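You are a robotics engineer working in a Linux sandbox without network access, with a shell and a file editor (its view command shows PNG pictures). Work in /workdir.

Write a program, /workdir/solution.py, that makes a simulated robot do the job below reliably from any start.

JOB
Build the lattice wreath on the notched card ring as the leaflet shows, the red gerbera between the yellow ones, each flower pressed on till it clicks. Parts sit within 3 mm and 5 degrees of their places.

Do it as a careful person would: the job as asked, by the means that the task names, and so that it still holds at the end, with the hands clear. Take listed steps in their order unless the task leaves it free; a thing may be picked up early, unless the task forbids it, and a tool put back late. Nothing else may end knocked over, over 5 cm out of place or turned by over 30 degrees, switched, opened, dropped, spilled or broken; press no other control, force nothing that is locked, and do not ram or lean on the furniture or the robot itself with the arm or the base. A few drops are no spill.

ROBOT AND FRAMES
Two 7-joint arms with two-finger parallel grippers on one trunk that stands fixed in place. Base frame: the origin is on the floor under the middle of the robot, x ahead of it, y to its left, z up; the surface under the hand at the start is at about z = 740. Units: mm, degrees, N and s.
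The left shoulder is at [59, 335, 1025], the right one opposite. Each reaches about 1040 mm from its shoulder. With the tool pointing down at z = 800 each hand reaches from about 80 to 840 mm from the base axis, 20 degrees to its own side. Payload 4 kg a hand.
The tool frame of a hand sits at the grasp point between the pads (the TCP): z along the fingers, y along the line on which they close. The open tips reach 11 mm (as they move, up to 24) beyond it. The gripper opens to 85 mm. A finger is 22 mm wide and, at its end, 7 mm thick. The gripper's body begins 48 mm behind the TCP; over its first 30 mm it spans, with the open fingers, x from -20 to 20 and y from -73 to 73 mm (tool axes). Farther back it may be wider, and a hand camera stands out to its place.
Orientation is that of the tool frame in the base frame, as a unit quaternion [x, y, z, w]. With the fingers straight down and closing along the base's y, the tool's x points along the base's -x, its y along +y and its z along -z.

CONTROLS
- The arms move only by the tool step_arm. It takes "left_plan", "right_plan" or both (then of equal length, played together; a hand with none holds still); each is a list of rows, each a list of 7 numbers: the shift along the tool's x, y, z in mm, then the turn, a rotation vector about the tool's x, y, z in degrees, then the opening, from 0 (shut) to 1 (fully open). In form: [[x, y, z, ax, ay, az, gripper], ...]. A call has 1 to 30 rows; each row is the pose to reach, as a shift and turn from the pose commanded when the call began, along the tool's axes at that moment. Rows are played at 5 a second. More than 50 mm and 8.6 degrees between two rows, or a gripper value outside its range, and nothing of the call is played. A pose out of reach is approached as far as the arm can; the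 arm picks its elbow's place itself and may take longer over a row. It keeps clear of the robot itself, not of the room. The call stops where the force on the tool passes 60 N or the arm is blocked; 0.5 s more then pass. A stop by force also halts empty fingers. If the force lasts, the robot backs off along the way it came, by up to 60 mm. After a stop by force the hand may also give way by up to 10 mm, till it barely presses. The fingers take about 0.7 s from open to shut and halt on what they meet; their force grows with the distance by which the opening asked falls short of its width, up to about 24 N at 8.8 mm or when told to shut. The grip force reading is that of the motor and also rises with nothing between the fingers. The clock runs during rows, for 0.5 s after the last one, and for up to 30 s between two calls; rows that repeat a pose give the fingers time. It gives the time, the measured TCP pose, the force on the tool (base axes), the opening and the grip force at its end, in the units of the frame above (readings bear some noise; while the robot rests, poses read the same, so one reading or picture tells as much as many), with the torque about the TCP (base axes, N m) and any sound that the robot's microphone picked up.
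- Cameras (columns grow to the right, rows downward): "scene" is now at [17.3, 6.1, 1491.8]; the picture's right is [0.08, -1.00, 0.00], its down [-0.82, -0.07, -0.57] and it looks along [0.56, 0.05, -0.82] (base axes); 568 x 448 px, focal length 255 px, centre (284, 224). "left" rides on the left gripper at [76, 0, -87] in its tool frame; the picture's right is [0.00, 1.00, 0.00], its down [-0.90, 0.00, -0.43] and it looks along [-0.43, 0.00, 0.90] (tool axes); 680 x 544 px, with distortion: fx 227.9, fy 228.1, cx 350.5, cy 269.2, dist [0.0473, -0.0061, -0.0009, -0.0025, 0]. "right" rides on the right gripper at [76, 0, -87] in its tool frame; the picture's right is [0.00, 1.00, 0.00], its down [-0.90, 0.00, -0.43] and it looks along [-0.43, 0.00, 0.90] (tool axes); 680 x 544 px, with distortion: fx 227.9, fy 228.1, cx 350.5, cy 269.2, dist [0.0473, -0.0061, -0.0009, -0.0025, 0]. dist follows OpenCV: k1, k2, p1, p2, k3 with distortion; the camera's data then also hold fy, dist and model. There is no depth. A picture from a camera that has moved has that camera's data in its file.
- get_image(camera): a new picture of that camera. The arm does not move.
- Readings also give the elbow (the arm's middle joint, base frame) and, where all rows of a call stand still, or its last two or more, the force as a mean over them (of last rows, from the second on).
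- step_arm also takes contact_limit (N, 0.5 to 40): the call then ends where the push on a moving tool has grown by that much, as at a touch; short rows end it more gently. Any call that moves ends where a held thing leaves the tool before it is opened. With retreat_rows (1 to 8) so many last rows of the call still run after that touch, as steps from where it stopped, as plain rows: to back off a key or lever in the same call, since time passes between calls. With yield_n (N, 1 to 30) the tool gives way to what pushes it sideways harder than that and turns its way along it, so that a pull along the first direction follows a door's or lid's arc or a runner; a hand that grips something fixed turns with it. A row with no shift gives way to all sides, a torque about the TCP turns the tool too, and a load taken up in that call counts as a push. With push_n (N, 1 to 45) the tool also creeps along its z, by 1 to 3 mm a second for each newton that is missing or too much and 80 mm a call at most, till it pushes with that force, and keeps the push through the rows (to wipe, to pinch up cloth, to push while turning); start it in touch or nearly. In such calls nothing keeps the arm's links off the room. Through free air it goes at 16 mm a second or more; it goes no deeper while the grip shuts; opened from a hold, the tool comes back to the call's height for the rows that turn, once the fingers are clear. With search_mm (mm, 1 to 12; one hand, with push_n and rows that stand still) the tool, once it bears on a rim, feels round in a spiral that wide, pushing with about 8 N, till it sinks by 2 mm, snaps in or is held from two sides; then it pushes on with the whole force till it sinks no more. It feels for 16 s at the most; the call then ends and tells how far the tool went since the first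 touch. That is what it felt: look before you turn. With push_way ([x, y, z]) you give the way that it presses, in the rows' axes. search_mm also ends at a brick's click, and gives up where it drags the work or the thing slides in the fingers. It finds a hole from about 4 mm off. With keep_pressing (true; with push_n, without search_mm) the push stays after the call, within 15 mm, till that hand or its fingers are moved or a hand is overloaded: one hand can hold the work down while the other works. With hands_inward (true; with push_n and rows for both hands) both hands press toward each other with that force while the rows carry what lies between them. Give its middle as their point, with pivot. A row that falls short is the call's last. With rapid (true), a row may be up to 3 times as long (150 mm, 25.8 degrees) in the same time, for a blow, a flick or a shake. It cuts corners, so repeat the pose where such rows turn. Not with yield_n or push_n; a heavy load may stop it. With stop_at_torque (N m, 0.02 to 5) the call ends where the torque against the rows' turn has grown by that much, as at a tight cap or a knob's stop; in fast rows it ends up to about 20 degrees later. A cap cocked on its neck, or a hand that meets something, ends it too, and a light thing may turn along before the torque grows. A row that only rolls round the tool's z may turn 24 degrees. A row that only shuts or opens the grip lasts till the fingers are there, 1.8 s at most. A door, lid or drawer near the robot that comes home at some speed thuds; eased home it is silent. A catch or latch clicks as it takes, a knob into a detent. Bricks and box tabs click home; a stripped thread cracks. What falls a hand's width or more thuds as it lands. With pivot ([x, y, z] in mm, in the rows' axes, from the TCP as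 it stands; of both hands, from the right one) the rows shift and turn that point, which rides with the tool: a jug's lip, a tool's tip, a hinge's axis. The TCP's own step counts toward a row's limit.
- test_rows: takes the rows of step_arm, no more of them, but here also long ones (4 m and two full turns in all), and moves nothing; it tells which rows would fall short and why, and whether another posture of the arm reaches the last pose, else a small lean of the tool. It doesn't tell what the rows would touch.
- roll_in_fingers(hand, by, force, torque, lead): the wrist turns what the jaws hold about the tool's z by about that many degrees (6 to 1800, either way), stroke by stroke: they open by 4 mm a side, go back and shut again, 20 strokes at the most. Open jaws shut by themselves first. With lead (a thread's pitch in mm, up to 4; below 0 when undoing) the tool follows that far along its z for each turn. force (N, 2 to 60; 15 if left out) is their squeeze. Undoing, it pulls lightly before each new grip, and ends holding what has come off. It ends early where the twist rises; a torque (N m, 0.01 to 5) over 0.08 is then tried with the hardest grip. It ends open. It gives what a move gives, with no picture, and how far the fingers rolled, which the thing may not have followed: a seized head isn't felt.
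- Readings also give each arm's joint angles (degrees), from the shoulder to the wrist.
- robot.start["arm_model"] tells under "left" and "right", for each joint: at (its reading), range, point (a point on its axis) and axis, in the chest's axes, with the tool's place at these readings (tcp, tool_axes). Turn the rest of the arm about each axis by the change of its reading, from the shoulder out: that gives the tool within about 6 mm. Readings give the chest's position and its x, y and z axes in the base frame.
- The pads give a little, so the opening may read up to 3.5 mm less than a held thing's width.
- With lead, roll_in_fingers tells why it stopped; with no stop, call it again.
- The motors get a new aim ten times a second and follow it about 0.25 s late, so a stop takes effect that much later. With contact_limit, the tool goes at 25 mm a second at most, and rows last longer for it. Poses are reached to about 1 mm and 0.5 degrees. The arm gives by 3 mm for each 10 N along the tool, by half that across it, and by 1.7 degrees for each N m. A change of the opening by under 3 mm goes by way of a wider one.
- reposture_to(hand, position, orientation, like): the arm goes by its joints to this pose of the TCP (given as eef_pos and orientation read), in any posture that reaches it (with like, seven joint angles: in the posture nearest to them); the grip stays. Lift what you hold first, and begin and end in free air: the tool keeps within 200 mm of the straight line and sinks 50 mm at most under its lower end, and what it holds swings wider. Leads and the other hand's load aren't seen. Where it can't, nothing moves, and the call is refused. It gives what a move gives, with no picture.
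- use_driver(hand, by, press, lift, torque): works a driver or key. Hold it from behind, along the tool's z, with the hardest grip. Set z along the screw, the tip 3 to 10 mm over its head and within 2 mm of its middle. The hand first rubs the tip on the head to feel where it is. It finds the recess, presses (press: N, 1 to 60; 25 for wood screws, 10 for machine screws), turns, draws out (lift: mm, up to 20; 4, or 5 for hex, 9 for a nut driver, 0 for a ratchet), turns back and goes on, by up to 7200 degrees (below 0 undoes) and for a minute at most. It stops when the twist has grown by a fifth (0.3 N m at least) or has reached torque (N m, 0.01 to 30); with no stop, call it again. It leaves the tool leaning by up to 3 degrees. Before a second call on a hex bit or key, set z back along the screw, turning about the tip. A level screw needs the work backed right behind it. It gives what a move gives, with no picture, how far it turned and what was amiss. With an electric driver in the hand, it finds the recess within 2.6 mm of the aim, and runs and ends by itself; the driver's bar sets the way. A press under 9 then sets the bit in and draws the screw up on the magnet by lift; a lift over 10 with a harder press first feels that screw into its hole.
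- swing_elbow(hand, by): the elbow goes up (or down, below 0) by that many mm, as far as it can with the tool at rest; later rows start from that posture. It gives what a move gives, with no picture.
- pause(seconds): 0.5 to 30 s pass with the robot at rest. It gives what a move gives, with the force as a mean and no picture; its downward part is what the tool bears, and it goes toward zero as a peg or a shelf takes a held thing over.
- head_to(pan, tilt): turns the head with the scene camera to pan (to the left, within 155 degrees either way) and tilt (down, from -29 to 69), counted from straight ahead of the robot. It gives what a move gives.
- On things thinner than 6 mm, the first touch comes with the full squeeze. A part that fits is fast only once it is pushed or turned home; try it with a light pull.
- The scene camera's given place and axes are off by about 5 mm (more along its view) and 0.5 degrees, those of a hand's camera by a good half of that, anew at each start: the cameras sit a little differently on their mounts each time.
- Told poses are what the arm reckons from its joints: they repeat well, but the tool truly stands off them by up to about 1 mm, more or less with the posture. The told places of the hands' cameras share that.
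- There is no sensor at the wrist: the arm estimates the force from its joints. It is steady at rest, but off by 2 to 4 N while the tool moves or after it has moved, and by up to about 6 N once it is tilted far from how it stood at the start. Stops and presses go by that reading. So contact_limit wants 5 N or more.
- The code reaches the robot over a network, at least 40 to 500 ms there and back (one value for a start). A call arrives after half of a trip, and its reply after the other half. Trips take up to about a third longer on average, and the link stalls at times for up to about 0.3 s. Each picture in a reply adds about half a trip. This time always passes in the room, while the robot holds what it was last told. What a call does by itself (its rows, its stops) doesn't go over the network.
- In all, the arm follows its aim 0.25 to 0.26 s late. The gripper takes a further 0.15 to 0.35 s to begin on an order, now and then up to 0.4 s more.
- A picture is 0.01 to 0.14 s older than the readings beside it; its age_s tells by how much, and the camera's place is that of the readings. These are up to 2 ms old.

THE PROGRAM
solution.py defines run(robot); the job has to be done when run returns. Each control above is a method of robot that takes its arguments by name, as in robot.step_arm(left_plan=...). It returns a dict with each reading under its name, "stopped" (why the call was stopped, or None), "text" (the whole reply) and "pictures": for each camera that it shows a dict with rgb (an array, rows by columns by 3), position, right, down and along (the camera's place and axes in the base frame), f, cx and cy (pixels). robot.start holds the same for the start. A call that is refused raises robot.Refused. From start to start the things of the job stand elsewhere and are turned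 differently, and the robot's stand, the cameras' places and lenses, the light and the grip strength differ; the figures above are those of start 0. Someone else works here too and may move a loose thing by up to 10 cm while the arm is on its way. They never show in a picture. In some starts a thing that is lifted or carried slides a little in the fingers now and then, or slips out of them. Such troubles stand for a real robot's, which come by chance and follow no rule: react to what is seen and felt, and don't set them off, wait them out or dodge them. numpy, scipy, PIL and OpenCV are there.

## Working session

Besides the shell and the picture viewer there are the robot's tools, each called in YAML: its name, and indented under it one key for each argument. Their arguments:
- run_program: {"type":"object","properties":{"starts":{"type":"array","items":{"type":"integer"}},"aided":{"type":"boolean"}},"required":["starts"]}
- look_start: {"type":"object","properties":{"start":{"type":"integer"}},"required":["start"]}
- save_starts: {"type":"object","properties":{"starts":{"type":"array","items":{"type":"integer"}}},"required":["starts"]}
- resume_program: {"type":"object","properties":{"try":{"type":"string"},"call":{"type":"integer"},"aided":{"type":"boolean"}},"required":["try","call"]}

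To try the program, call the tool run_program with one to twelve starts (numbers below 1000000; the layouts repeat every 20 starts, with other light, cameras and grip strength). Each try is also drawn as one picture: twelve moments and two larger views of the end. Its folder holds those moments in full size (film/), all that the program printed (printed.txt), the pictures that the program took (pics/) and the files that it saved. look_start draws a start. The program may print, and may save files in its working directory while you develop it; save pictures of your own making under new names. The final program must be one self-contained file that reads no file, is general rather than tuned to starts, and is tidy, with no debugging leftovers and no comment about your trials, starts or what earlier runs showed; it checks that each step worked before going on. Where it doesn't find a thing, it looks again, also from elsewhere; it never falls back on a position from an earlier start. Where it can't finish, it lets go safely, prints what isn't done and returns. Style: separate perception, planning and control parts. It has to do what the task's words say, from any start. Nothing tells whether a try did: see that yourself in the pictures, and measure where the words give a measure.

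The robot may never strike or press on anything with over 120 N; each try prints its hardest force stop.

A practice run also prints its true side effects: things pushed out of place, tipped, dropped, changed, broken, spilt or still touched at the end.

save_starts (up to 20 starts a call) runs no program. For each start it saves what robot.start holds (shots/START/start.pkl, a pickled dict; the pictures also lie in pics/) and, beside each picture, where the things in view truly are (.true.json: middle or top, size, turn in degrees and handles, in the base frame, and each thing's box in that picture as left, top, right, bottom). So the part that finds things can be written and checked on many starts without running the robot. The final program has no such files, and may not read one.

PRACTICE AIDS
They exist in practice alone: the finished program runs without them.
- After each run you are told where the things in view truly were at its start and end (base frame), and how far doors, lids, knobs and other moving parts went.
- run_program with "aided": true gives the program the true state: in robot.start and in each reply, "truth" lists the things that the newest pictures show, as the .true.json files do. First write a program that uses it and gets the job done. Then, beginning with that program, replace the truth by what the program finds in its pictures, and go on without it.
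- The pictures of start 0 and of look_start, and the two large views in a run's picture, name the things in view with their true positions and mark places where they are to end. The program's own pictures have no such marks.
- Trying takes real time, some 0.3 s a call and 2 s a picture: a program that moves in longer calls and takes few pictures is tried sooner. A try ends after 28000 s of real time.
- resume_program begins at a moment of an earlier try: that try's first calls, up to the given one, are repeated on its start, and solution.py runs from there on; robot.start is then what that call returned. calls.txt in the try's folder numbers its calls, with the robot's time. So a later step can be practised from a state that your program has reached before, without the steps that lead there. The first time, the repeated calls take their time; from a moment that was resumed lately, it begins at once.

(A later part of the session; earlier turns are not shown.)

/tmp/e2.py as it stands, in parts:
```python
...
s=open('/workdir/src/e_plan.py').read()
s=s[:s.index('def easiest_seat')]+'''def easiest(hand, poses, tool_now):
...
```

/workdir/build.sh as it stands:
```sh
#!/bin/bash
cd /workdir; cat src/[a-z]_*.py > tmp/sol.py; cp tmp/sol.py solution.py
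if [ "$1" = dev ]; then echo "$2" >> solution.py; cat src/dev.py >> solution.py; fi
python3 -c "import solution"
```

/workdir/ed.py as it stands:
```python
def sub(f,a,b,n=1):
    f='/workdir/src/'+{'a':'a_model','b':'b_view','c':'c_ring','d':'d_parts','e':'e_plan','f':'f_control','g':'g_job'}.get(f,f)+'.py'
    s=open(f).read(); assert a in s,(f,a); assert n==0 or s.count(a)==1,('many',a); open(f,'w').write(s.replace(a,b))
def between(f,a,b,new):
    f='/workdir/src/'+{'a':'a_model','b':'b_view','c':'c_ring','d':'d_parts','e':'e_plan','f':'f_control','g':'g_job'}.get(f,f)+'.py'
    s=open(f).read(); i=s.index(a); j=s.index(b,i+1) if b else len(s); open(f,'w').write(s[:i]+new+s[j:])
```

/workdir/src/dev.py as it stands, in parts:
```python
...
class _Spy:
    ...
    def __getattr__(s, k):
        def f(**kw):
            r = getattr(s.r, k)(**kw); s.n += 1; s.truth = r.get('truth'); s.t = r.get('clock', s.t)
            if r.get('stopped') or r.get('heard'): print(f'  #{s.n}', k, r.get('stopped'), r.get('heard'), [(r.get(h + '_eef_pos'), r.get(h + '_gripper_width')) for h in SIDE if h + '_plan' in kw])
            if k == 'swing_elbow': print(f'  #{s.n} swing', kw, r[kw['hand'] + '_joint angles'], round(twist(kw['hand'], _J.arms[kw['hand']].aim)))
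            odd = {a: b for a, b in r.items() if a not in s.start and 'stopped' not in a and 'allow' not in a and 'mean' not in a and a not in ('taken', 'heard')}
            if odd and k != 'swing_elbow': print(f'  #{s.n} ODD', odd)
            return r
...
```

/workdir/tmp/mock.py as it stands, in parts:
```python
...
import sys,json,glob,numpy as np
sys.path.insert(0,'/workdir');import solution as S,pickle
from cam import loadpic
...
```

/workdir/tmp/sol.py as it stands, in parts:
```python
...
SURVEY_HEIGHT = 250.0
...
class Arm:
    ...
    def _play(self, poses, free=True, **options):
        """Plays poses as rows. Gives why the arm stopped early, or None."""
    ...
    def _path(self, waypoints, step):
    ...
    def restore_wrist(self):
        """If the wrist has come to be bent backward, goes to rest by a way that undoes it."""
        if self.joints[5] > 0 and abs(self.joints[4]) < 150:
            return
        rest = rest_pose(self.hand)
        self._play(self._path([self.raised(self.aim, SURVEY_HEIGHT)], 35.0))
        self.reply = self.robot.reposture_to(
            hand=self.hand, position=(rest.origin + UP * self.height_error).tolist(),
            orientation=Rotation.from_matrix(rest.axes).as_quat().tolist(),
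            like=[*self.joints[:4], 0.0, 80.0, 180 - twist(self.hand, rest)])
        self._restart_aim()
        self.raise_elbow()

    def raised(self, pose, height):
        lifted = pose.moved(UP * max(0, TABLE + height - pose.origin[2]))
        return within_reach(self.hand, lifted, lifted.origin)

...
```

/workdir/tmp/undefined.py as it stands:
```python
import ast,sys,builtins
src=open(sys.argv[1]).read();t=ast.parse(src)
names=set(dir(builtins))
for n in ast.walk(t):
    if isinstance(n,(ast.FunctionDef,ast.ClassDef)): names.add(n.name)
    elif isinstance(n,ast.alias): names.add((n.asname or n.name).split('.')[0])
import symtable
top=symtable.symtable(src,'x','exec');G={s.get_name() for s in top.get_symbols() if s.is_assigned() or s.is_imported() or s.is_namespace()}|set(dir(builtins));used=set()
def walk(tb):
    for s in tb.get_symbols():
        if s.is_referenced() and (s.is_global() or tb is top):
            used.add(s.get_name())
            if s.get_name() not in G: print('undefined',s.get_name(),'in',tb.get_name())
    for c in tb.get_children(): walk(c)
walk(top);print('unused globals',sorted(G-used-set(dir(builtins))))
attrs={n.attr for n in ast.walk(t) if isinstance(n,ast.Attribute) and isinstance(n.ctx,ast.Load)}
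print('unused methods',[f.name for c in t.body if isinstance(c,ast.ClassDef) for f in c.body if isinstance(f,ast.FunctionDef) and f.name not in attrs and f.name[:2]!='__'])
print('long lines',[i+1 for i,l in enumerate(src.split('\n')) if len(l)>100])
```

```bash
cd /workdir; cat > tmp/e1.py <<'EOF'
import sys; sys.path.insert(0,'/workdir')
from ed import *
sub('f', "self._play(self._path([self.raised(self.aim, SURVEY_HEIGHT)], 35.0))", "self._play(self._path([self.raised(self.aim, SURVEY_HEIGHT), rest], 35.0))")
sub('dev', "            odd = {a:", "            if k == 'reposture_to': print(f'  #{s.n} REPOSTURE', kw['like'], r[kw['hand'] + '_joint angles'], r[kw['hand'] + '_eef_pos'])\n            odd = {a:")
EOF
python3 tmp/e1.py; ./build.sh dev "_DROP={'fern':.3,'flower':.15,'stick':.02,'plait':.1}"; python3 tmp/undefined.py tmp/sol.py | head; cd tmp; export OMP_NUM_THREADS=1; timeout 300 python3 mock.py 014_start21 30 2>&1 | tail -5 | cut -c1-200; cat ../sm.sh
```

```text
unused globals ['Slot', 'run']
unused methods []
long lines []
  #46 grasp cost 57 hold 0 tips [ 483.59 -232.02  752.78] lean [ 0. -0.  0.] yaw 175 
  #50 picked long in hand [-56.     0.    18.74] w 6.7 off aim [0. 0. 0.] yaw -5.1 tilt 0.0 tw 199 q7 -18.74923010209571 
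  #53 lower long in hand [-56.12   0.    18.74] w 6.7 off aim [-0.  0. -0.] yaw 89.9 tilt 0.0 tw 134 q7 45.87473071444853 
  #53 PUT DOWN long at [ 483.59 -232.02  777.  ] lean [ 0. -0.  0.]
limit
#!/bin/bash
# troubles of each start of a run
for d in /workdir/runs/$1_start*; do echo "== $(basename $d)"; grep -E "^(Trouble|Stopped|The wreath|Traceback|Not |[A-Za-z]*Error)|thud" $d/printed.txt | cut -c1-150 | uniq -c; done
```

run_program:
  starts: [68,1035,1012,1013,1014,1016,1017,1018,1039,1022]
  aided: true

```text
start 68: the program ran to its end; ended at 700 s after 459 calls; force stops 0; side effects: none; picture: runs/025_start68/film.png
truly, at the start (base frame, mm): notched card ring middle [427.0, 84.0, 766.0], turned -89.0 degrees; long lattice stick middle [427.0, -114.0, 757.0], turned 1.0 degrees; long lattice stick middle [427.0, -141.0, 757.0], turned 1.0 degrees; long lattice stick middle [428.0, -168.0, 757.0], turned 1.0 degrees; short lattice stick middle [657.0, -226.0, 746.0], turned -95.0 degrees; short lattice stick middle [431.0, -303.0, 757.0], turned 1.0 degrees; long lattice stick middle [429.0, -195.0, 757.0], turned 1.0 degrees; long lattice stick middle [429.0, -222.0, 757.0], turned 1.0 degrees; long lattice stick middle [430.0, -249.0, 757.0], turned 1.0 degrees; short lattice stick middle [432.0, -330.0, 757.0], turned 1.0 degrees; short lattice stick middle [449.0, -454.0, 746.0], turned 62.0 degrees; bronze plait middle [437.0, 448.0, 747.0], turned -94.0 degrees; fern sprig middle [679.0, 85.0, 744.0], turned -86.0 degrees; fern sprig middle [674.0, -223.0, 751.0], turned -25.0 degrees; fern sprig middle [673.0, -121.0, 745.0], turned 13.0 degrees; fern sprig middle [434.0, -455.0, 752.0], turned -160.0 degrees
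truly, at the end (base frame, mm): notched card ring middle [433.0, 80.0, 766.0], turned -88.0 degrees; long lattice stick middle [433.0, 80.0, 748.0], turned 92.0 degrees; long lattice stick middle [471.0, 81.0, 748.0], turned 92.0 degrees; long lattice stick middle [395.0, 79.0, 748.0], turned 92.0 degrees; short lattice stick middle [509.0, 82.0, 748.0], turned -88.0 degrees; short lattice stick middle [357.0, 78.0, 748.0], turned 92.0 degrees; long lattice stick middle [434.0, 80.0, 755.0], turned 2.0 degrees; long lattice stick middle [434.0, 42.0, 755.0], turned 2.0 degrees; long lattice stick middle [433.0, 118.0, 755.0], turned 1.0 degrees; short lattice stick middle [436.0, 5.0, 755.0], turned 2.0 degrees; short lattice stick middle [431.0, 156.0, 755.0], turned -178.0 degrees; bronze plait middle [434.0, 80.0, 767.0], turned -89.0 degrees; fern sprig middle [303.0, 90.0, 778.0], turned -105.0 degrees; fern sprig middle [559.0, 111.0, 778.0], turned 94.0 degrees; fern sprig middle [417.0, 209.0, 778.0], turned 18.0 degrees; fern sprig middle [409.0, -48.0, 778.0], turned 179.0 degrees

start 1035: the program ran to its end; ended at 680 s after 416 calls; force stops 0; side effects: none; picture: runs/025_start1035/film.png
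truly, at the start (base frame, mm): notched card ring middle [497.0, 50.0, 766.0], turned -90.0 degrees; long lattice stick middle [464.0, -156.0, 757.0], turned 0.0 degrees; long lattice stick middle [464.0, -183.0, 757.0], turned 0.0 degrees; long lattice stick middle [464.0, -210.0, 757.0], turned 0.0 degrees; short lattice stick middle [680.0, -222.0, 743.0], turned -104.0 degrees; short lattice stick middle [464.0, -345.0, 757.0], turned 0.0 degrees; long lattice stick middle [464.0, -237.0, 757.0], turned 0.0 degrees; long lattice stick middle [464.0, -264.0, 757.0], turned 0.0 degrees; long lattice stick middle [464.0, -291.0, 757.0], turned 0.0 degrees; short lattice stick middle [464.0, -372.0, 757.0], turned 0.0 degrees; short lattice stick middle [619.0, -462.0, 743.0], turned 11.0 degrees; bronze plait middle [507.0, 393.0, 747.0], turned -97.0 degrees; fern sprig middle [711.0, 149.0, 744.0], turned -60.0 degrees; fern sprig middle [714.0, -93.0, 747.0], turned 118.0 degrees; fern sprig middle [734.0, -233.0, 744.0], turned 8.0 degrees; fern sprig middle [722.0, -364.0, 744.0], turned -94.0 degrees
truly, at the end (base frame, mm): notched card ring middle [494.0, 48.0, 766.0], turned -88.0 degrees; long lattice stick middle [494.0, 48.0, 748.0], turned 92.0 degrees; long lattice stick middle [531.0, 48.0, 748.0], turned -88.0 degrees; long lattice stick middle [456.0, 47.0, 748.0], turned 92.0 degrees; short lattice stick middle [570.0, 50.0, 748.0], turned -88.0 degrees; short lattice stick middle [418.0, 45.0, 748.0], turned 92.0 degrees; long lattice stick middle [493.0, 47.0, 755.0], turned 2.0 degrees; long lattice stick middle [495.0, 10.0, 755.0], turned 2.0 degrees; long lattice stick middle [492.0, 85.0, 755.0], turned 2.0 degrees; short lattice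 stick middle [496.0, -28.0, 755.0], turned 2.0 degrees; short lattice stick middle [491.0, 124.0, 755.0], turned 2.0 degrees; bronze plait middle [493.0, 47.0, 767.0], turned -88.0 degrees; fern sprig middle [364.0, 56.0, 778.0], turned -104.0 degrees; fern sprig middle [619.0, 80.0, 778.0], turned 94.0 degrees; fern sprig middle [475.0, 176.0, 778.0], turned 18.0 degrees; fern sprig middle [471.0, -79.0, 778.0], turned 180.0 degrees

start 1012: the program ran to its end; ended at 705 s after 429 calls; force stops 0; side effects: none; picture: runs/025_start1012/film.png
truly, at the start (base frame, mm): notched card ring middle [537.0, 44.0, 766.0], turned -89.0 degrees; long lattice stick middle [517.0, -143.0, 757.0], turned -1.0 degrees; long lattice stick middle [516.0, -170.0, 757.0], turned -1.0 degrees; long lattice stick middle [516.0, -197.0, 757.0], turned -1.0 degrees; short lattice stick middle [513.0, -305.0, 757.0], turned -1.0 degrees; short lattice stick middle [513.0, -332.0, 757.0], turned -1.0 degrees; long lattice stick middle [515.0, -224.0, 757.0], turned -1.0 degrees; long lattice stick middle [514.0, -251.0, 757.0], turned -1.0 degrees; long lattice stick middle [514.0, -278.0, 757.0], turned -1.0 degrees; short lattice stick middle [777.0, -225.0, 743.0], turned 49.0 degrees; short lattice stick middle [536.0, -471.0, 746.0], turned -77.0 degrees; bronze plait middle [553.0, 389.0, 747.0], turned -94.0 degrees; fern sprig middle [745.0, 171.0, 744.0], turned 91.0 degrees; fern sprig middle [728.0, 21.0, 744.0], turned -82.0 degrees; fern sprig middle [769.0, -195.0, 744.0], turned 32.0 degrees; fern sprig middle [717.0, -366.0, 744.0], turned 163.0 degrees
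truly, at the end (base frame, mm): notched card ring middle [533.0, 43.0, 766.0], turned -86.0 degrees; long lattice stick middle [533.0, 43.0, 748.0], turned -86.0 degrees; long lattice stick middle [571.0, 46.0, 748.0], turned -86.0 degrees; long lattice stick middle [495.0, 41.0, 748.0], turned 94.0 degrees; short lattice stick middle [609.0, 48.0, 748.0], turned -86.0 degrees; short lattice stick middle [457.0, 39.0, 748.0], turned 94.0 degrees; long lattice stick middle [532.0, 43.0, 755.0], turned 4.0 degrees; long lattice stick middle [535.0, 5.0, 755.0], turned 4.0 degrees; long lattice stick middle [530.0, 81.0, 755.0], turned 4.0 degrees; short lattice stick middle [528.0, 119.0, 755.0], turned 4.0 degrees; short lattice stick middle [538.0, -33.0, 755.0], turned -176.0 degrees; bronze plait middle [533.0, 43.0, 767.0], turned -86.0 degrees; fern sprig middle [403.0, 48.0, 778.0], turned -102.0 degrees; fern sprig middle [657.0, 78.0, 778.0], turned 96.0 degrees; fern sprig middle [511.0, 171.0, 778.0], turned 20.0 degrees; fern sprig middle [514.0, -85.0, 778.0], turned -178.0 degrees

start 1013: the program ran to its end; ended at 1158 s after 666 calls; force stops 0; side effects: none; picture: runs/025_start1013/film.png
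truly, at the start (base frame, mm): notched card ring middle [485.0, 142.0, 766.0], turned -90.0 degrees; long lattice stick middle [487.0, -49.0, 757.0], turned -1.0 degrees; long lattice stick middle [486.0, -76.0, 757.0], turned -1.0 degrees; long lattice stick middle [486.0, -103.0, 757.0], turned -1.0 degrees; short lattice stick middle [679.0, -377.0, 743.0], turned 112.0 degrees; short lattice stick middle [752.0, -274.0, 743.0], turned 74.0 degrees; long lattice stick middle [485.0, -130.0, 757.0], turned -1.0 degrees; long lattice stick middle [485.0, -157.0, 757.0], turned -1.0 degrees; long lattice stick middle [484.0, -184.0, 757.0], turned -1.0 degrees; short lattice stick middle [473.0, -403.0, 743.0], turned 161.0 degrees; short lattice stick middle [482.0, -292.0, 757.0], turned -1.0 degrees; bronze plait middle [486.0, 488.0, 747.0], turned -90.0 degrees; fern sprig middle [721.0, 414.0, 744.0], turned 44.0 degrees; fern sprig middle [700.0, 81.0, 744.0], turned 93.0 degrees; fern sprig middle [702.0, -59.0, 744.0], turned 118.0 degrees; fern sprig middle [666.0, -273.0, 744.0], turned 108.0 degrees
truly, at the end (base frame, mm): notched card ring middle [492.0, 144.0, 766.0], turned -88.0 degrees; long lattice stick middle [494.0, 106.0, 755.0], turned 2.0 degrees; long lattice stick middle [491.0, 182.0, 755.0], turned -178.0 degrees; long lattice stick middle [492.0, 144.0, 748.0], turned -88.0 degrees; short lattice stick middle [494.0, 68.0, 755.0], turned 2.0 degrees; short lattice stick middle [490.0, 220.0, 755.0], turned -178.0 degrees; long lattice stick middle [530.0, 145.0, 748.0], turned -88.0 degrees; long lattice stick middle [454.0, 143.0, 748.0], turned 92.0 degrees; long lattice stick middle [493.0, 143.0, 755.0], turned -178.0 degrees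; short lattice stick middle [416.0, 141.0, 748.0], turned -88.0 degrees; short lattice stick middle [568.0, 146.0, 748.0], turned -88.0 degrees; bronze plait middle [492.0, 145.0, 767.0], turned -88.0 degrees; fern sprig middle [618.0, 175.0, 778.0], turned 94.0 degrees; fern sprig middle [474.0, 273.0, 778.0], turned 18.0 degrees; fern sprig middle [469.0, 15.0, 778.0], turned -178.0 degrees; fern sprig middle [362.0, 153.0, 778.0], turned -105.0 degrees

start 1014: the program ran to its end; ended at 1641 s after 824 calls; force stops 0; side effects: none; picture: runs/025_start1014/film.png
truly, at the start (base frame, mm): notched card ring middle [382.0, 145.0, 766.0], turned -89.0 degrees; long lattice stick middle [376.0, -38.0, 757.0], turned 4.0 degrees; long lattice stick middle [378.0, -65.0, 757.0], turned 4.0 degrees; long lattice stick middle [380.0, -92.0, 757.0], turned 4.0 degrees; short lattice stick middle [387.0, -200.0, 757.0], turned 4.0 degrees; short lattice stick middle [636.0, -139.0, 743.0], turned 106.0 degrees; long lattice stick middle [381.0, -119.0, 757.0], turned 4.0 degrees; long lattice stick middle [383.0, -146.0, 757.0], turned 4.0 degrees; long lattice stick middle [385.0, -173.0, 757.0], turned 4.0 degrees; short lattice stick middle [390.0, -253.0, 757.0], turned 4.0 degrees; short lattice stick middle [344.0, -377.0, 743.0], turned -161.0 degrees; bronze plait middle [401.0, 482.0, 747.0], turned -89.0 degrees; fern sprig middle [667.0, 302.0, 744.0], turned 87.0 degrees; fern sprig middle [601.0, 86.0, 744.0], turned -72.0 degrees; fern sprig middle [638.0, -59.0, 749.0], turned -16.0 degrees; fern sprig middle [557.0, -291.0, 744.0], turned -86.0 degrees
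truly, at the end (base frame, mm): notched card ring middle [378.0, 124.0, 766.0], turned -86.0 degrees; long lattice stick middle [381.0, 89.0, 759.0], turned 3.0 degrees; long lattice stick middle [375.0, 162.0, 755.0], turned 4.0 degrees; long lattice stick middle [378.0, 125.0, 748.0], turned 94.0 degrees; short lattice stick middle [454.0, 129.0, 748.0], turned 94.0 degrees; short lattice stick middle [383.0, 48.0, 755.0], turned -176.0 degrees; long lattice stick middle [416.0, 127.0, 748.0], turned 94.0 degrees; long lattice stick middle [340.0, 122.0, 748.0], turned 94.0 degrees; long lattice stick middle [376.0, 130.0, 759.0], turned 2.0 degrees; short lattice stick middle [302.0, 118.0, 748.0], turned 94.0 degrees; short lattice stick middle [372.0, 200.0, 755.0], turned 4.0 degrees; bronze plait middle [378.0, 123.0, 770.0], turned -85.0 degrees; fern sprig middle [361.0, -4.0, 783.0], turned -180.0 degrees; fern sprig middle [504.0, 160.0, 778.0], turned 95.0 degrees; fern sprig middle [355.0, 250.0, 782.0], turned 18.0 degrees; fern sprig middle [336.0, 66.0, 759.0], turned -62.0 degrees

start 1016: the program ran to its end; ended at 1095 s after 511 calls; force stops 0; side effects: none; picture: runs/025_start1016/film.png
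truly, at the start (base frame, mm): notched card ring middle [447.0, 50.0, 766.0], turned -90.0 degrees; long lattice stick middle [421.0, -134.0, 757.0], turned -2.0 degrees; long lattice stick middle [420.0, -161.0, 757.0], turned -2.0 degrees; long lattice stick middle [419.0, -188.0, 757.0], turned -2.0 degrees; short lattice stick middle [416.0, -296.0, 757.0], turned -2.0 degrees; short lattice stick middle [657.0, -299.0, 743.0], turned 90.0 degrees; long lattice stick middle [419.0, -215.0, 757.0], turned -2.0 degrees; long lattice stick middle [418.0, -242.0, 757.0], turned -2.0 degrees; long lattice stick middle [417.0, -269.0, 757.0], turned -2.0 degrees; short lattice stick middle [488.0, -485.0, 743.0], turned 8.0 degrees; short lattice stick middle [414.0, -377.0, 757.0], turned -2.0 degrees; bronze plait middle [447.0, 375.0, 747.0], turned -90.0 degrees; fern sprig middle [658.0, 173.0, 744.0], turned -118.0 degrees; fern sprig middle [666.0, 6.0, 744.0], turned -49.0 degrees; fern sprig middle [597.0, -187.0, 744.0], turned -83.0 degrees; fern sprig middle [728.0, -228.0, 744.0], turned -166.0 degrees
truly, at the end (base frame, mm): notched card ring middle [443.0, 48.0, 766.0], turned -89.0 degrees; long lattice stick middle [443.0, 48.0, 748.0], turned 91.0 degrees; long lattice stick middle [482.0, 48.0, 748.0], turned 91.0 degrees; long lattice stick middle [405.0, 48.0, 748.0], turned 91.0 degrees; short lattice stick middle [367.0, 47.0, 748.0], turned 91.0 degrees; short lattice stick middle [519.0, 49.0, 748.0], turned 91.0 degrees; long lattice stick middle [443.0, 48.0, 755.0], turned 1.0 degrees; long lattice stick middle [444.0, 10.0, 755.0], turned 1.0 degrees; long lattice stick middle [442.0, 86.0, 755.0], turned 1.0 degrees; short lattice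 stick middle [444.0, -28.0, 755.0], turned 1.0 degrees; short lattice stick middle [442.0, 124.0, 755.0], turned 1.0 degrees; bronze plait middle [444.0, 47.0, 767.0], turned -89.0 degrees; fern sprig middle [428.0, 176.0, 778.0], turned 17.0 degrees; fern sprig middle [569.0, 78.0, 778.0], turned 93.0 degrees; fern sprig middle [418.0, -80.0, 778.0], turned 179.0 degrees; fern sprig middle [313.0, 59.0, 778.0], turned -105.0 degrees

start 1017: the program ran to its end; ended at 978 s after 535 calls; force stops 0; side effects: none; picture: runs/025_start1017/film.png
truly, at the start (base frame, mm): notched card ring middle [497.0, 50.0, 766.0], turned -90.0 degrees; long lattice stick middle [488.0, -144.0, 757.0], turned 0.0 degrees; long lattice stick middle [488.0, -170.0, 757.0], turned 0.0 degrees; long lattice stick middle [488.0, -197.0, 757.0], turned 0.0 degrees; short lattice stick middle [569.0, -492.0, 743.0], turned -17.0 degrees; short lattice stick middle [488.0, -332.0, 757.0], turned 0.0 degrees; long lattice stick middle [488.0, -224.0, 757.0], turned 0.0 degrees; long lattice stick middle [488.0, -251.0, 757.0], turned 0.0 degrees; long lattice stick middle [488.0, -278.0, 757.0], turned 0.0 degrees; short lattice stick middle [737.0, -357.0, 746.0], turned -76.0 degrees; short lattice stick middle [488.0, -386.0, 757.0], turned 0.0 degrees; bronze plait middle [497.0, 375.0, 747.0], turned -90.0 degrees; fern sprig middle [730.0, 143.0, 744.0], turned -104.0 degrees; fern sprig middle [731.0, -99.0, 744.0], turned -44.0 degrees; fern sprig middle [732.0, -261.0, 744.0], turned -90.0 degrees; fern sprig middle [651.0, -274.0, 744.0], turned -83.0 degrees
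truly, at the end (base frame, mm): notched card ring middle [494.0, 46.0, 766.0], turned -90.0 degrees; long lattice stick middle [494.0, 45.0, 748.0], turned 90.0 degrees; long lattice stick middle [532.0, 45.0, 748.0], turned -90.0 degrees; long lattice stick middle [456.0, 46.0, 748.0], turned 90.0 degrees; short lattice stick middle [494.0, 121.0, 755.0], turned 0.0 degrees; short lattice stick middle [570.0, 46.0, 748.0], turned -90.0 degrees; long lattice stick middle [494.0, 46.0, 755.0], turned 0.0 degrees; long lattice stick middle [494.0, 8.0, 755.0], turned 0.0 degrees; long lattice stick middle [494.0, 84.0, 755.0], turned 0.0 degrees; short lattice stick middle [494.0, -30.0, 755.0], turned -180.0 degrees; short lattice stick middle [418.0, 45.0, 748.0], turned 90.0 degrees; bronze plait middle [495.0, 45.0, 767.0], turned -90.0 degrees; fern sprig middle [467.0, -82.0, 778.0], turned 179.0 degrees; fern sprig middle [620.0, 73.0, 778.0], turned 93.0 degrees; fern sprig middle [364.0, 59.0, 778.0], turned -106.0 degrees; fern sprig middle [481.0, 175.0, 778.0], turned 15.0 degrees

start 1018: the program ran to its end; ended at 782 s after 495 calls; force stops 0; side effects: none; picture: runs/025_start1018/film.png
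truly, at the start (base frame, mm): notched card ring middle [497.0, 0.0, 766.0], turned -90.0 degrees; long lattice stick middle [474.0, -184.0, 757.0], turned -3.0 degrees; long lattice stick middle [473.0, -211.0, 757.0], turned -3.0 degrees; long lattice stick middle [471.0, -238.0, 757.0], turned -3.0 degrees; short lattice stick middle [466.0, -346.0, 757.0], turned -3.0 degrees; short lattice stick middle [772.0, -336.0, 747.0], turned 26.0 degrees; long lattice stick middle [470.0, -265.0, 757.0], turned -3.0 degrees; long lattice stick middle [469.0, -292.0, 757.0], turned -3.0 degrees; long lattice stick middle [467.0, -319.0, 757.0], turned -3.0 degrees; short lattice stick middle [488.0, -520.0, 743.0], turned 174.0 degrees; short lattice stick middle [462.0, -427.0, 757.0], turned -3.0 degrees; bronze plait middle [479.0, 351.0, 747.0], turned -92.0 degrees; fern sprig middle [705.0, 169.0, 744.0], turned -82.0 degrees; fern sprig middle [717.0, -20.0, 744.0], turned -66.0 degrees; fern sprig middle [716.0, -191.0, 744.0], turned -177.0 degrees; fern sprig middle [775.0, -326.0, 744.0], turned 80.0 degrees
truly, at the end (base frame, mm): notched card ring middle [501.0, 2.0, 766.0], turned -89.0 degrees; long lattice stick middle [501.0, 2.0, 748.0], turned 91.0 degrees; long lattice stick middle [539.0, 2.0, 748.0], turned 91.0 degrees; long lattice stick middle [463.0, 1.0, 748.0], turned 91.0 degrees; short lattice stick middle [576.0, 2.0, 748.0], turned 91.0 degrees; short lattice stick middle [501.0, 77.0, 755.0], turned -179.0 degrees; long lattice stick middle [501.0, 2.0, 755.0], turned 0.0 degrees; long lattice stick middle [501.0, -36.0, 755.0], turned 0.0 degrees; long lattice stick middle [501.0, 39.0, 755.0], turned 1.0 degrees; short lattice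 stick middle [501.0, -74.0, 755.0], turned -179.0 degrees; short lattice stick middle [425.0, 2.0, 748.0], turned 91.0 degrees; bronze plait middle [501.0, 1.0, 767.0], turned -90.0 degrees; fern sprig middle [372.0, 13.0, 778.0], turned -105.0 degrees; fern sprig middle [627.0, 30.0, 778.0], turned 93.0 degrees; fern sprig middle [476.0, -125.0, 778.0], turned 178.0 degrees; fern sprig middle [487.0, 130.0, 778.0], turned 17.0 degrees

start 1039: the program ran to its end; ended at 2344 s after 1225 calls; force stops 0; side effects: none; picture: runs/025_start1039/film.png
truly, at the start (base frame, mm): notched card ring middle [447.0, -50.0, 766.0], turned -90.0 degrees; long lattice stick middle [424.0, -234.0, 757.0], turned -4.0 degrees; long lattice stick middle [422.0, -260.0, 757.0], turned -4.0 degrees; long lattice stick middle [420.0, -287.0, 757.0], turned -4.0 degrees; short lattice stick middle [393.0, -598.0, 743.0], turned 11.0 degrees; short lattice stick middle [708.0, -404.0, 747.0], turned -49.0 degrees; long lattice stick middle [418.0, -314.0, 757.0], turned -4.0 degrees; long lattice stick middle [416.0, -341.0, 757.0], turned -4.0 degrees; long lattice stick middle [415.0, -368.0, 757.0], turned -4.0 degrees; short lattice stick middle [409.0, -449.0, 757.0], turned -4.0 degrees; short lattice stick middle [407.0, -476.0, 757.0], turned -4.0 degrees; bronze plait middle [434.0, 281.0, 747.0], turned -88.0 degrees; fern sprig middle [650.0, 283.0, 744.0], turned 57.0 degrees; fern sprig middle [674.0, -127.0, 744.0], turned -128.0 degrees; fern sprig middle [589.0, -268.0, 744.0], turned -69.0 degrees; fern sprig middle [727.0, -373.0, 744.0], turned 33.0 degrees
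truly, at the end (base frame, mm): notched card ring middle [480.0, -29.0, 766.0], turned -113.0 degrees; long lattice stick middle [480.0, -30.0, 748.0], turned 67.0 degrees; long lattice stick middle [515.0, -43.0, 748.0], turned 67.0 degrees; long lattice stick middle [445.0, -15.0, 748.0], turned 67.0 degrees; short lattice stick middle [410.0, -1.0, 748.0], turned 67.0 degrees; short lattice stick middle [550.0, -60.0, 748.0], turned -113.0 degrees; long lattice stick middle [480.0, -29.0, 755.0], turned -23.0 degrees; long lattice stick middle [465.0, -64.0, 755.0], turned -23.0 degrees; long lattice stick middle [496.0, 6.0, 755.0], turned -23.0 degrees; short lattice stick middle [510.0, 40.0, 755.0], turned -23.0 degrees; short lattice stick middle [450.0, -100.0, 756.0], turned -23.0 degrees; bronze plait middle [481.0, -29.0, 767.0], turned -113.0 degrees; fern sprig middle [525.0, 55.0, 758.0], turned -23.0 degrees; fern sprig middle [607.0, -54.0, 778.0], turned 70.0 degrees; fern sprig middle [530.0, -91.0, 764.0], turned 37.0 degrees; fern sprig middle [517.0, 95.0, 778.0], turned -7.0 degrees

start 1022: the program ran to its end; ended at 902 s after 562 calls; force stops 0; side effects: none; picture: runs/025_start1022/film.png
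truly, at the start (base frame, mm): notched card ring middle [497.0, 100.0, 766.0], turned -90.0 degrees; long lattice stick middle [479.0, -86.0, 757.0], turned 0.0 degrees; long lattice stick middle [479.0, -113.0, 757.0], turned 0.0 degrees; long lattice stick middle [478.0, -140.0, 757.0], turned 0.0 degrees; short lattice stick middle [478.0, -248.0, 757.0], turned 0.0 degrees; short lattice stick middle [478.0, -275.0, 757.0], turned 0.0 degrees; long lattice stick middle [478.0, -167.0, 757.0], turned 0.0 degrees; long lattice stick middle [478.0, -194.0, 757.0], turned 0.0 degrees; long lattice stick middle [478.0, -221.0, 757.0], turned 0.0 degrees; short lattice stick middle [442.0, -412.0, 743.0], turned -7.0 degrees; short lattice stick middle [815.0, -236.0, 747.0], turned -163.0 degrees; bronze plait middle [484.0, 438.0, 747.0], turned -89.0 degrees; fern sprig middle [689.0, 219.0, 744.0], turned 100.0 degrees; fern sprig middle [718.0, 26.0, 744.0], turned 110.0 degrees; fern sprig middle [701.0, -113.0, 744.0], turned -160.0 degrees; fern sprig middle [753.0, -256.0, 744.0], turned 175.0 degrees
truly, at the end (base frame, mm): notched card ring middle [502.0, 93.0, 766.0], turned -89.0 degrees; long lattice stick middle [501.0, 132.0, 755.0], turned -179.0 degrees; long lattice stick middle [501.0, 94.0, 748.0], turned -89.0 degrees; long lattice stick middle [540.0, 94.0, 748.0], turned -89.0 degrees; short lattice stick middle [578.0, 94.0, 748.0], turned -89.0 degrees; short lattice stick middle [426.0, 92.0, 748.0], turned 91.0 degrees; long lattice stick middle [464.0, 93.0, 748.0], turned 91.0 degrees; long lattice stick middle [502.0, 93.0, 755.0], turned 1.0 degrees; long lattice stick middle [503.0, 56.0, 755.0], turned 1.0 degrees; short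 lattice stick middle [504.0, 17.0, 755.0], turned 1.0 degrees; short lattice stick middle [501.0, 170.0, 755.0], turned -179.0 degrees; bronze plait middle [502.0, 93.0, 767.0], turned -89.0 degrees; fern sprig middle [627.0, 123.0, 778.0], turned 93.0 degrees; fern sprig middle [486.0, 222.0, 778.0], turned 17.0 degrees; fern sprig middle [372.0, 105.0, 778.0], turned -106.0 degrees; fern sprig middle [476.0, -34.0, 778.0], turned 179.0 degrees
```

```bash
cd /workdir; ./sm.sh 025 | cut -c1-110; grep -h REPOSTURE runs/025_*/printed.txt | cut -c1-220; grep -c "FORCED DROP" runs/025_*/printed.txt
```

```text
== 025_start1012
      1 Trouble with a fern: the fingers closed to 0 mm, not 16
      1 The wreath is built.
== 025_start1013
      1 Trouble with a short stick: it doesn't lie in its notches
      1 Trouble with the plait: it slipped out of the fingers
      1   #289 step_arm None thud [([678.4, 350.7, 847.6], 29.9)]
      1 Trouble with a fern: it slipped out of the fingers
      1   #302 step_arm None thud [([661.5, 293.3, 847.9], 29.9)]
      3 Trouble with a fern: it slipped out of the fingers
      1 Trouble with a fern: something is in the way of the fingers
      1   #378 step_arm None thud [([484.9, 580.2, 847.2], 30.2)]
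      2 Trouble with a fern: it slipped out of the fingers
      1   #455 step_arm stopped in row 10 (right hand): the held thing left the tool; the commanded pose is no
      1 Trouble with a fern: it slipped out of the fingers
      1   #468 step_arm None thud [([549.4, -138.7, 847.9], 29.9)]
      2 Trouble with a fern: it slipped out of the fingers
      1   #504 step_arm None thud [([534.9, -462.9, 847.9], 29.9)]
      1 Trouble with a fern: it slipped out of the fingers
      1   #517 step_arm None thud [([418.6, 2.0, 848.2], 29.9)]
      1 Trouble with a fern: it slipped out of the fingers
      1   #538 step_arm None thud [([484.8, -100.4, 824.2], 29.9)]
      1 Trouble with a fern: it slipped out of the fingers
      1 The wreath is built.
== 025_start1014
      1   #158 step_arm None thud [([563.5, -174.5, 848.4], 30.0)]
      1 Trouble with a long stick: it slipped out of the fingers
      1   #282 step_arm None thud [([642.9, 233.3, 847.9], 30.0)]
      1 Trouble with a fern: it slipped out of the fingers
      1   #315 step_arm None thud [([348.2, 202.0, 848.2], 30.0)]
      1 Trouble with a fern: it slipped out of the fingers
      2 Trouble with a fern: the fingers closed to 0 mm, not 16
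      2 Trouble with a fern: it slipped out of the fingers
      3 Trouble with a fern: the fingers closed to 0 mm, not 16
      3 Trouble with a fern: something is in the way of the fingers
      1 Trouble with a fern: none is to be seen
      3 Trouble with a fern: something is in the way of the fingers
      1 Trouble: GAVE UP a fern
      1 Trouble with a yellow flower: it didn't click
      1 Trouble with a white flower: it slipped out of the fingers
      2 Trouble with the last look at a fern: it doesn't lie as it should
      1 Trouble with the last look at a fern: the ring isn't where it was
     11 Trouble with the last look at a fern: it doesn't lie as it should
      1 Trouble: GAVE UP the last look at a fern
      1 The wreath is built.
== 025_start1016
      1 Trouble with the plait: something is in the way of the fingers
      1   #247 step_arm None thud [([385.5, 164.9, 848.8], 30.0)]
      3 Trouble with a fern: it slipped out of the fingers
      1 The wreath is built.
== 025_start1017
      1   #258 step_arm None thud [([684.8, -50.5, 848.1], 30.1)]
      1 Trouble with a fern: it slipped out of the fingers
      1   #271 step_arm None thud [([658.0, -30.7, 847.5], 30.1)]
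      3 Trouble with a fern: it slipped out of the fingers
      1   #338 step_arm None thud [([594.7, 226.9, 796.6], 30.1)]
      1 Trouble with a fern: it slipped out of the fingers
      1 Trouble with a yellow flower: it slipped out of the fingers
      1 Trouble with a white flower: it slipped out of the fingers
      1 The wreath is built.
== 025_start1018
      1 Trouble with a short stick: the fingers closed to 0 mm, not 7
      1 Trouble with a red flower: it slipped out of the fingers
      1 Trouble with a white flower: it slipped out of the fingers
      1 Trouble with a white flower: out of reach
      1 The wreath is built.
== 025_start1022
      2 Trouble with a fern: it slipped out of the fingers
      3 Trouble with a red flower: it slipped out of the fingers
      1 The wreath is built.
== 025_start1035
      1 Trouble with a fern: it slipped out of the fingers
      1   #287 step_arm None thud [([649.6, -230.0, 847.8], 30.1)]
      1 Trouble with a fern: it slipped out of the fingers
      1 The wreath is built.
== 025_start1039
      1 Trouble with the plait: it slipped out of the fingers
      1 Trouble with a fern: it slipped out of the fingers
      3 Trouble with a fern: something is in the way of the fingers
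      1   #306 step_arm None thud [([519.1, 165.1, 848.1], 30.0)]
      1 Trouble with a fern: it slipped out of the fingers
      1   #377 step_arm None thud [([407.4, 50.6, 847.7], 30.0)]
      1 Trouble with a fern: it slipped out of the fingers
      3 Trouble with a fern: something is in the way of the fingers
      1 Trouble with a fern: it slipped out of the fingers
      1 Trouble with a fern: something is in the way of the fingers
      1 Trouble with a fern: the fingers closed to 7 mm, not 16
      1 Trouble with a fern: something is in the way of the fingers
      1 Trouble with a fern: the fingers closed to 0 mm, not 16
      4 Trouble with a fern: something is in the way of the fingers
      1   #632 step_arm None thud [([678.6, -82.2, 848.4], 30.0)]
      1 Trouble with a fern: it slipped out of the fingers
      2 Trouble with a fern: the fingers closed to 0 mm, not 16
      6 Trouble with a fern: something is in the way of the fingers
      1 Trouble with a fern: it isn't where it was seen
      1 Trouble with a fern: the fingers closed to 0 mm, not 16
      1 Trouble with a fern: none is to be seen
      1 Trouble with a fern: something is in the way of the fingers
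      1 Trouble: GAVE UP a fern
      3 Trouble with a fern: something is in the way of the fingers
      1 Trouble with a fern: the fingers closed to 0 mm, not 16
      3 Trouble with a fern: something is in the way of the fingers
      1 Trouble with a fern: none is to be seen
      2 Trouble with a fern: something is in the way of the fingers
      1 Trouble with a fern: the fingers closed to 0 mm, not 16
      1 Trouble with a fern: something is in the way of the fingers
      1 Trouble: GAVE UP a fern
      1 Trouble with a red flower: the fingers closed to 0 mm, not 55
     12 Trouble with the last look at a fern: it doesn't lie as it should
      1 Trouble: GAVE UP the last look at a fern
     12 Trouble with the last look at a fern: it doesn't lie as it should
      1 Trouble: GAVE UP the last look at a fern
      1 The wreath is built.
== 025_start68
      1 Trouble with a short stick: the fingers closed to 0 mm, not 16
      1   #220 step_arm None thud [([492.1, -451.9, 847.6], 30.0)]
      1 Trouble with a short stick: it slipped out of the fingers
      1 Trouble with the plait: its eyelets don't show over the ring
      1 The wreath is built.
  #466 REPOSTURE [-27.204011076069623, 15.0, 0.0, 100.0, 0.0, 65.0, 117.20401107606963] [-29.1, 11.2, -1.1, 104.9, 0.3, 64.1, 117.9] [380.0, -500.4, 989.8]
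  #3 REPOSTURE [-27.204011076069623, 15.0, 0.0, 100.0, 0.0, 65.0, 117.20401107606963] [-28.8, 10.9, -0.6, 105.2, 0.0, 63.8, 118.3] [379.8, 500.2, 989.8]
  #3 REPOSTURE [-27.204011076069623, 15.0, 0.0, 100.0, 0.0, 65.0, 117.20401107606963] [-28.4, 10.9, -0.4, 105.3, 0.1, 63.7, 118.0] [379.9, 499.6, 989.9]
runs/025_start1012/printed.txt:0
runs/025_start1013/printed.txt:11
runs/025_start1014/printed.txt:5
runs/025_start1016/printed.txt:2
runs/025_start1017/printed.txt:7
runs/025_start1018/printed.txt:2
runs/025_start1022/printed.txt:5
runs/025_start1035/printed.txt:1
runs/025_start1039/printed.txt:6
runs/025_start68/printed.txt:1
```

```bash
cd /workdir; cat x.sh; cat tmp/t31.py; grep -nE "FORCED|Trouble|seen|grasp|PUT|done|stopped in" runs/025_start1014/printed.txt | awk -F'#' '{split($2,a," "); if ($0 ~ /Trouble/ && p) print; else if (a[1]>=310 && a[1]<=560) {p=1; print} else if (a[1]>560) p=0}' | sed 's/stopped in row/row/; s/the commanded pose.*\[(/[(/; s/  */ /g' | cut -d: -f2- | cut -c1-175 | head -90
```

```text
#!/bin/bash
# very compact log of chosen kinds of lines: x.sh RUNFOLDER 'regex' [max lines]
grep -E "$2" /workdir/runs/$1/printed.txt | sed -E 's/true-est \[[^]]*\]/T/; s/ L 0.0//; s/\.[0-9]*//g; s/ +/ /g; s/ fern//; s/yaw [-0-9]+ tilt ([0-9]+)$/\1/; s/\[ /[/g; s/ \]/]/g' | cut -c1-110 | awk '{if ($2=="seen" && last=="seen") next; last=$2; print}' | uniq | head -${3:-30}
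from t28 import *
I=[]
for a in sys.argv[1:]:
    run,ns=a.split(':');ns=list(map(int,ns.split(',')))
    P=list(pairs(run,'fern'))
    for m in ns:
        n,l,k=min(P,key=lambda p:abs(p[0]-m))
        g=G(l);t=min(named(l['truth'],'fern'),key=lambda t:level_distance(t['centre'],g.middle))
        print(run,n,t['centre'],t['yaw'],t['tilt'],t.get('size'))
        gr=Grid(Frame.level(t['centre'],t['yaw']-90),32,66,3.5)
        I+=[v.sample(gr.points,v.rgb) for v in (V(l),V(k))]
save('o.png',tile(I,2))
 #315 FORCED DROP of fern at [348.27 201.97 848. ]
Trouble with a fern: it slipped out of the fingers
 #324 seen right fern [349.78 198.34 752.85] yaw 14.2 tilt 6.0 L 0.0 true-est [-0.14 0.39 -2.19] yaw 13.0 tilt 15
 #336 seen right fern [349.35 198.03 752.57] yaw 14.2 tilt 3.0 L 0.0 true-est [-0.13 0.6 0.5 ] yaw 13.0 tilt 15
 #336 grasp cost 304 hold 146 tips [349.12 197.97 757.07] lean [ 0. -0. 0.] yaw 284 MAKESHIFT
Trouble with a fern: the fingers closed to 0 mm, not 16
 #348 seen right fern [350.64 193.46 753.17] yaw 18.0 tilt 4.5 L 0.0 true-est [-0.4 -0.67 -1.31] yaw 17.0 tilt 12
 #360 seen right fern [350.2 193.01 752.51] yaw 18.0 tilt 6.0 L 0.0 true-est [ 0.26 -0.16 -1.84] yaw 17.0 tilt 12
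 #360 grasp cost 402 hold 186 tips [350.8 197.76 756.98] lean [ 0. -0. 0.] yaw 258 MAKESHIFT
Trouble with a fern: the fingers closed to 0 mm, not 16
 #372 seen right fern [347.64 194.2 757.94] yaw 11.7 tilt 0.0 L 0.0 true-est [-0.16 0.33 -0.44] yaw 12.0 tilt 1
 #384 seen right fern [347.35 194.17 758.07] yaw 11.7 tilt 0.0 L 0.0 true-est [ 0.12 0.36 -0.57] yaw 12.0 tilt 1
 #384 grasp cost 183 hold 0 tips [347.35 194.17 760.5 ] lean [ 0. -0. 0.] yaw 192 
 #388 PUT DOWN fern at [385.33 -69.21 767.52] lean [ 0.11 -0.01 0. ]
 #390 step_arm row 7 (right hand): the force on the tool changed by as much as was asked; [([385.0, -69.4, 768.3], 16.0)]
 #396 seen right fern [385. -69.1 740. ] yaw -90.2 tilt 0.0 L 0.0 true-est [ 0.15 0.6 -0.5 ] yaw -90.0 tilt 0
 #396 grasp cost 43 hold 0 tips [385. -69.1 741.5] lean [ 0. -0. 0.] yaw 90 
#409 t=787.2 done a fern; ring [377.63 144.5 ] 2.65 true-est [-0.63 -0.5 0. ] yaw -88.0 tilt 0
 #413 seen right fern [ 554.19 -244.83 740. ] yaw -85.8 tilt 0.0 L 0.0 true-est [-0.64 0.2 -0.5 ] yaw -86.0 tilt 0
 #413 grasp cost 60 hold 60 tips [ 554.19 -244.83 741.5 ] lean [ 0. -0. 0.] yaw -86 
Trouble with a fern: it slipped out of the fingers
 #424 seen right fern [ 558.18 -239.01 741.59] yaw -91.3 tilt 6.0 L 0.0 true-est [ 0.84 -0.29 2.79] yaw -90.0 tilt 0
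 #424 grasp cost 69 hold 60 tips [ 558.17 -239.48 743.07] lean [ 0. -0. 0.] yaw -91 
 #430 FORCED DROP of fern at [315.13 116.36 848. ]
Trouble with a fern: it slipped out of the fingers
 #439 seen right fern [360.05 26.72 785.77] yaw 120.4 tilt 25.8 L 0.0 true-est [ 0.53 0.58 -3.92] yaw -61.0 tilt 27
 #447 seen right fern [361.16 25.51 782.79] yaw 120.5 tilt 24.6 L 0.0 true-est [-1.21 0.21 -4.22] yaw -61.0 tilt 27
 #447 grasp cost 212 hold 0 tips [361.25 27.39 783.88] lean [ 0. -0. 0.] yaw 301 
Trouble with a fern: the fingers closed to 0 mm, not 16
 #459 seen right fern [361.76 29.77 787.29] yaw 123.1 tilt 26.0 L 0.0 true-est [ 0.46 -0.33 -6.21] yaw -59.0 tilt 25
 #467 seen right fern [362.15 26.32 780.74] yaw 121.6 tilt 23.4 L 0.0 true-est [-1.29 0.72 -3.84] yaw -59.0 tilt 25
 #467 grasp cost 299 hold 110 tips [362.15 28.1 784.87] lean [ 0. -0. 0.] yaw 332 MAKESHIFT
Trouble with a fern: the fingers closed to 0 mm, not 16
 #479 seen right fern [314.55 103.99 745.09] yaw -56.9 tilt 26.1 L 0.0 true-est [ 2.88 -3.44 -4.4 ] yaw -57.0 tilt 24
 #488 seen right fern [367.95 28.33 777.49] yaw 128.9 tilt 15.6 L 0.0 true-est [ 0.33 3.05 -4.94] yaw -57.0 tilt 24
 #488 grasp cost 235 hold 40 tips [370.06 25.08 778.82] lean [ 0. -0. 0.] yaw 309 
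Trouble with a fern: the fingers closed to 0 mm, not 16
 #500 seen right fern [313.59 132.92 744.77] yaw -49.5 tilt 12.0 L 0.0 true-est [-0.53 -0.04 -0.84] yaw -51.0 tilt 16
 #508 seen right fern [313.63 132.88 744.3 ] yaw -50.5 tilt 9.0 L 0.0 true-est [-0.4 1.01 1.98] yaw -51.0 tilt 16
 #508 grasp cost 560 hold 0 tips [313.19 133.43 749.24] lean [ 0. -0. 0.] yaw 129 
 #510 step_arm row 6 (right hand): the force on the tool changed by as much as was asked; [([313.2, 133.8, 789.5], 27.9)]
Trouble with a fern: something is in the way of the fingers
 #518 seen right fern [313.31 132.7 743.27] yaw -50.8 tilt 10.5 L 0.0 true-est [0.28 1.07 1.83] yaw -52.0 tilt 17
 #526 seen right fern [313.97 132.51 743.27] yaw -50.3 tilt 13.5 L 0.0 true-est [-0.21 0.44 -0.5 ] yaw -52.0 tilt 17
 #526 grasp cost 639 hold 110 tips [313.3 133.32 748.65] lean [ 0. -0. 0.] yaw -20 MAKESHIFT
 #528 step_arm row 6 (right hand): the force on the tool changed by as much as was asked; [([313.3, 133.5, 789.5], 27.9)]
Trouble with a fern: something is in the way of the fingers
 #536 seen right fern [313.55 132.84 744.73] yaw -51.0 tilt 10.5 L 0.0 true-est [0.19 1.06 0.37] yaw -52.0 tilt 16
 #544 seen right fern [313.77 133.02 744.19] yaw -50.5 tilt 12.0 L 0.0 true-est [-0.11 0.35 -0.26] yaw -52.0 tilt 16
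 #544 grasp cost 657 hold 110 tips [313.18 133.74 749.6 ] lean [ 0. -0. 0.] yaw 189 MAKESHIFT
 #546 step_arm row 7 (right hand): the force on the tool changed by as much as was asked; [([312.9, 134.2, 788.8], 27.9)]
Trouble with a fern: something is in the way of the fingers
Trouble with a fern: none is to be seen
```

```bash
cd /workdir/tmp; export OMP_NUM_THREADS=1; python3 t31.py 025_start1014:336,439,459,488,508,544; cat t28.py; cat tl.py
```

```text
025_start1014 336 [394.0, 210.0, 760.0] 13.0 15 [109.0, 40.0, 9.0]
025_start1014 439 [338.0, 65.0, 766.0] -61.0 27 [109.0, 40.0, 9.0]
025_start1014 459 [338.0, 66.0, 765.0] -59.0 25 [109.0, 40.0, 9.0]
025_start1014 488 [339.0, 67.0, 765.0] -57.0 24 [109.0, 40.0, 9.0]
025_start1014 508 [342.0, 99.0, 758.0] -51.0 16 [109.0, 40.0, 9.0]
025_start1014 544 [342.0, 99.0, 758.0] -52.0 16 [109.0, 40.0, 9.0]
"""inspect pairs: run:n-range, family -> crops with measured outline"""
from tl import *
def pairs(run,fam):
    L=looks(run)
    for n,l in L.items():
        m=[k for k in (n-2,n-3) if k in L and 'inspect' in L[k]['where'] and L[k]['file']]
        if l['file'] and l['where'][-1]=='inspect' and m and family_of(l['guess'][0])==fam and L[m[0]]['guess'] is l['guess']: yield n,l,L[m[0]]
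def crop(v,c,p,txt,sz=220,s=1.0):
    im=cv2.resize(v.rgb,None,fx=s,fy=s,interpolation=cv2.INTER_CUBIC)
    if p is not None: im=draw(v,p.outline[::2],im,c=(255,0,255),s=s)
    c=(v.project(c)*s).astype(int);im=cv2.getRectSubPix(im,(sz,sz),(int(c[0]),int(c[1])));cv2.putText(im,txt,(2,12),0,.42,(255,255,255),1);return im
if __name__=='__main__':
    I=[]
    for run in sys.argv[1:]:
        seen=[]
        for n,l,k in pairs(run,'fern'):
            g=G(l);T=named(l['truth'],'fern');t=min(T,key=lambda t:level_distance(t['centre'],g.middle)) if T else None
            key=np.r_[g.place[:2],g.frame.yaw/3]
            if any(np.abs(key-s).max()<9 for s in seen): continue
            seen.append(key)
            a,b=V(l),V(k);p=measure_fern(a,b,g)
            ok=p and t and np.linalg.norm(p.frame([46.5,0,4.5])-t['centre'])<4
            if ok: continue
            print(run,n,'guess',g.place[:2],g.frame.yaw.__round__(),'true',t and (t['centre'],t['yaw'],t['tilt']),'est',p and (p.frame([46.5,0,4.5]).round(),round(p.frame.yaw),round(p.frame.tilt)))
            I+=[crop(v,g.frame([20,0,10]),p,f'{run[9:]} #{n}') for v in (a,b)]
    save('o.png',tile(I,8))
import pickle,json,time,glob,os,sys
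from sol import *
import sol
from cam import load,save,loadpic
np.set_printoptions(suppress=True,precision=2,linewidth=200)
def start(s):
    d=pickle.load(open(f'../shots/{s}/start.pkl','rb'));T={}
    for c in ['scene','left','right']:
        for t in json.load(open(f'../shots/{s}/pics/000_{c}.true.json'))['things']: T[(t['name'],tuple(t['centre']))]=t
    return {c:View(p,opening=None if c=='scene' else 85) for c,p in d['pictures'].items()},list(T.values())
def named(T,n): return [t for t in T if n in t['name']]
def tile(I,n):
    I=[np.dstack([i]*3) if i.ndim==2 else i for i in I];I=[(np.clip(i,0,1)*255).astype(np.uint8) if i.dtype!=np.uint8 else i for i in I]
    I+=[I[0]*0]*(-len(I)%n);return np.vstack([np.hstack(I[i:i+n]) for i in range(0,len(I),n)])
def looks(run):
    """list of dicts with 'view' (lazy) for a run folder"""
    d=sorted(glob.glob(f'../runs/{run}*'),key=len)[0]
    L=pickle.load(open(d+'/log.pkl','rb'))
    F={h:sorted([f for f in glob.glob(d+f'/pics/*_{h}.png') if not f.split('/')[-1].startswith('000')],key=lambda f:int(f.split('/')[-1].split('_')[0])) for h in SIDE}
    k={h:0 for h in SIDE}
    for l in L:
        h=l['hand']
        j=k[h]
        while j<len(F[h]) and np.abs(np.array(json.load(open(F[h][j][:-4]+'.json'))['position'])-l['told']).max()>0.2: j+=1
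        if j<len(F[h]): l['file']=F[h][j];k[h]=j+1
        else: l['file']=None
    return {l['n']:l for l in L}
def V(l): return View(loadpic(l['file']),l['mount'],l['he'],l['w'])
def G(l): k,f,n=l['guess'];return Part(k,Frame(*f),n)
def RG(l): return Frame(*l['ring'])
def draw(v,P,im=None,c=(255,0,0),s=1):
    im=cv2.resize(v.rgb,None,fx=s,fy=s,interpolation=cv2.INTER_CUBIC) if im is None else im
    px=(v.project(np.array(P,float))+.5)*s-.5
    for p in px.reshape(-1,2): cv2.circle(im,tuple((p*16).round().astype(int)),24,c,-1,cv2.LINE_AA,4)
    return im
def tstick(t):
    L=STICK_LENGTH['long' if 'long' in t['name'] else 'short'];c=np.array(t['centre'],float);h=heading(float(t['yaw']));return c-h*L/2,c+h*L/2
```

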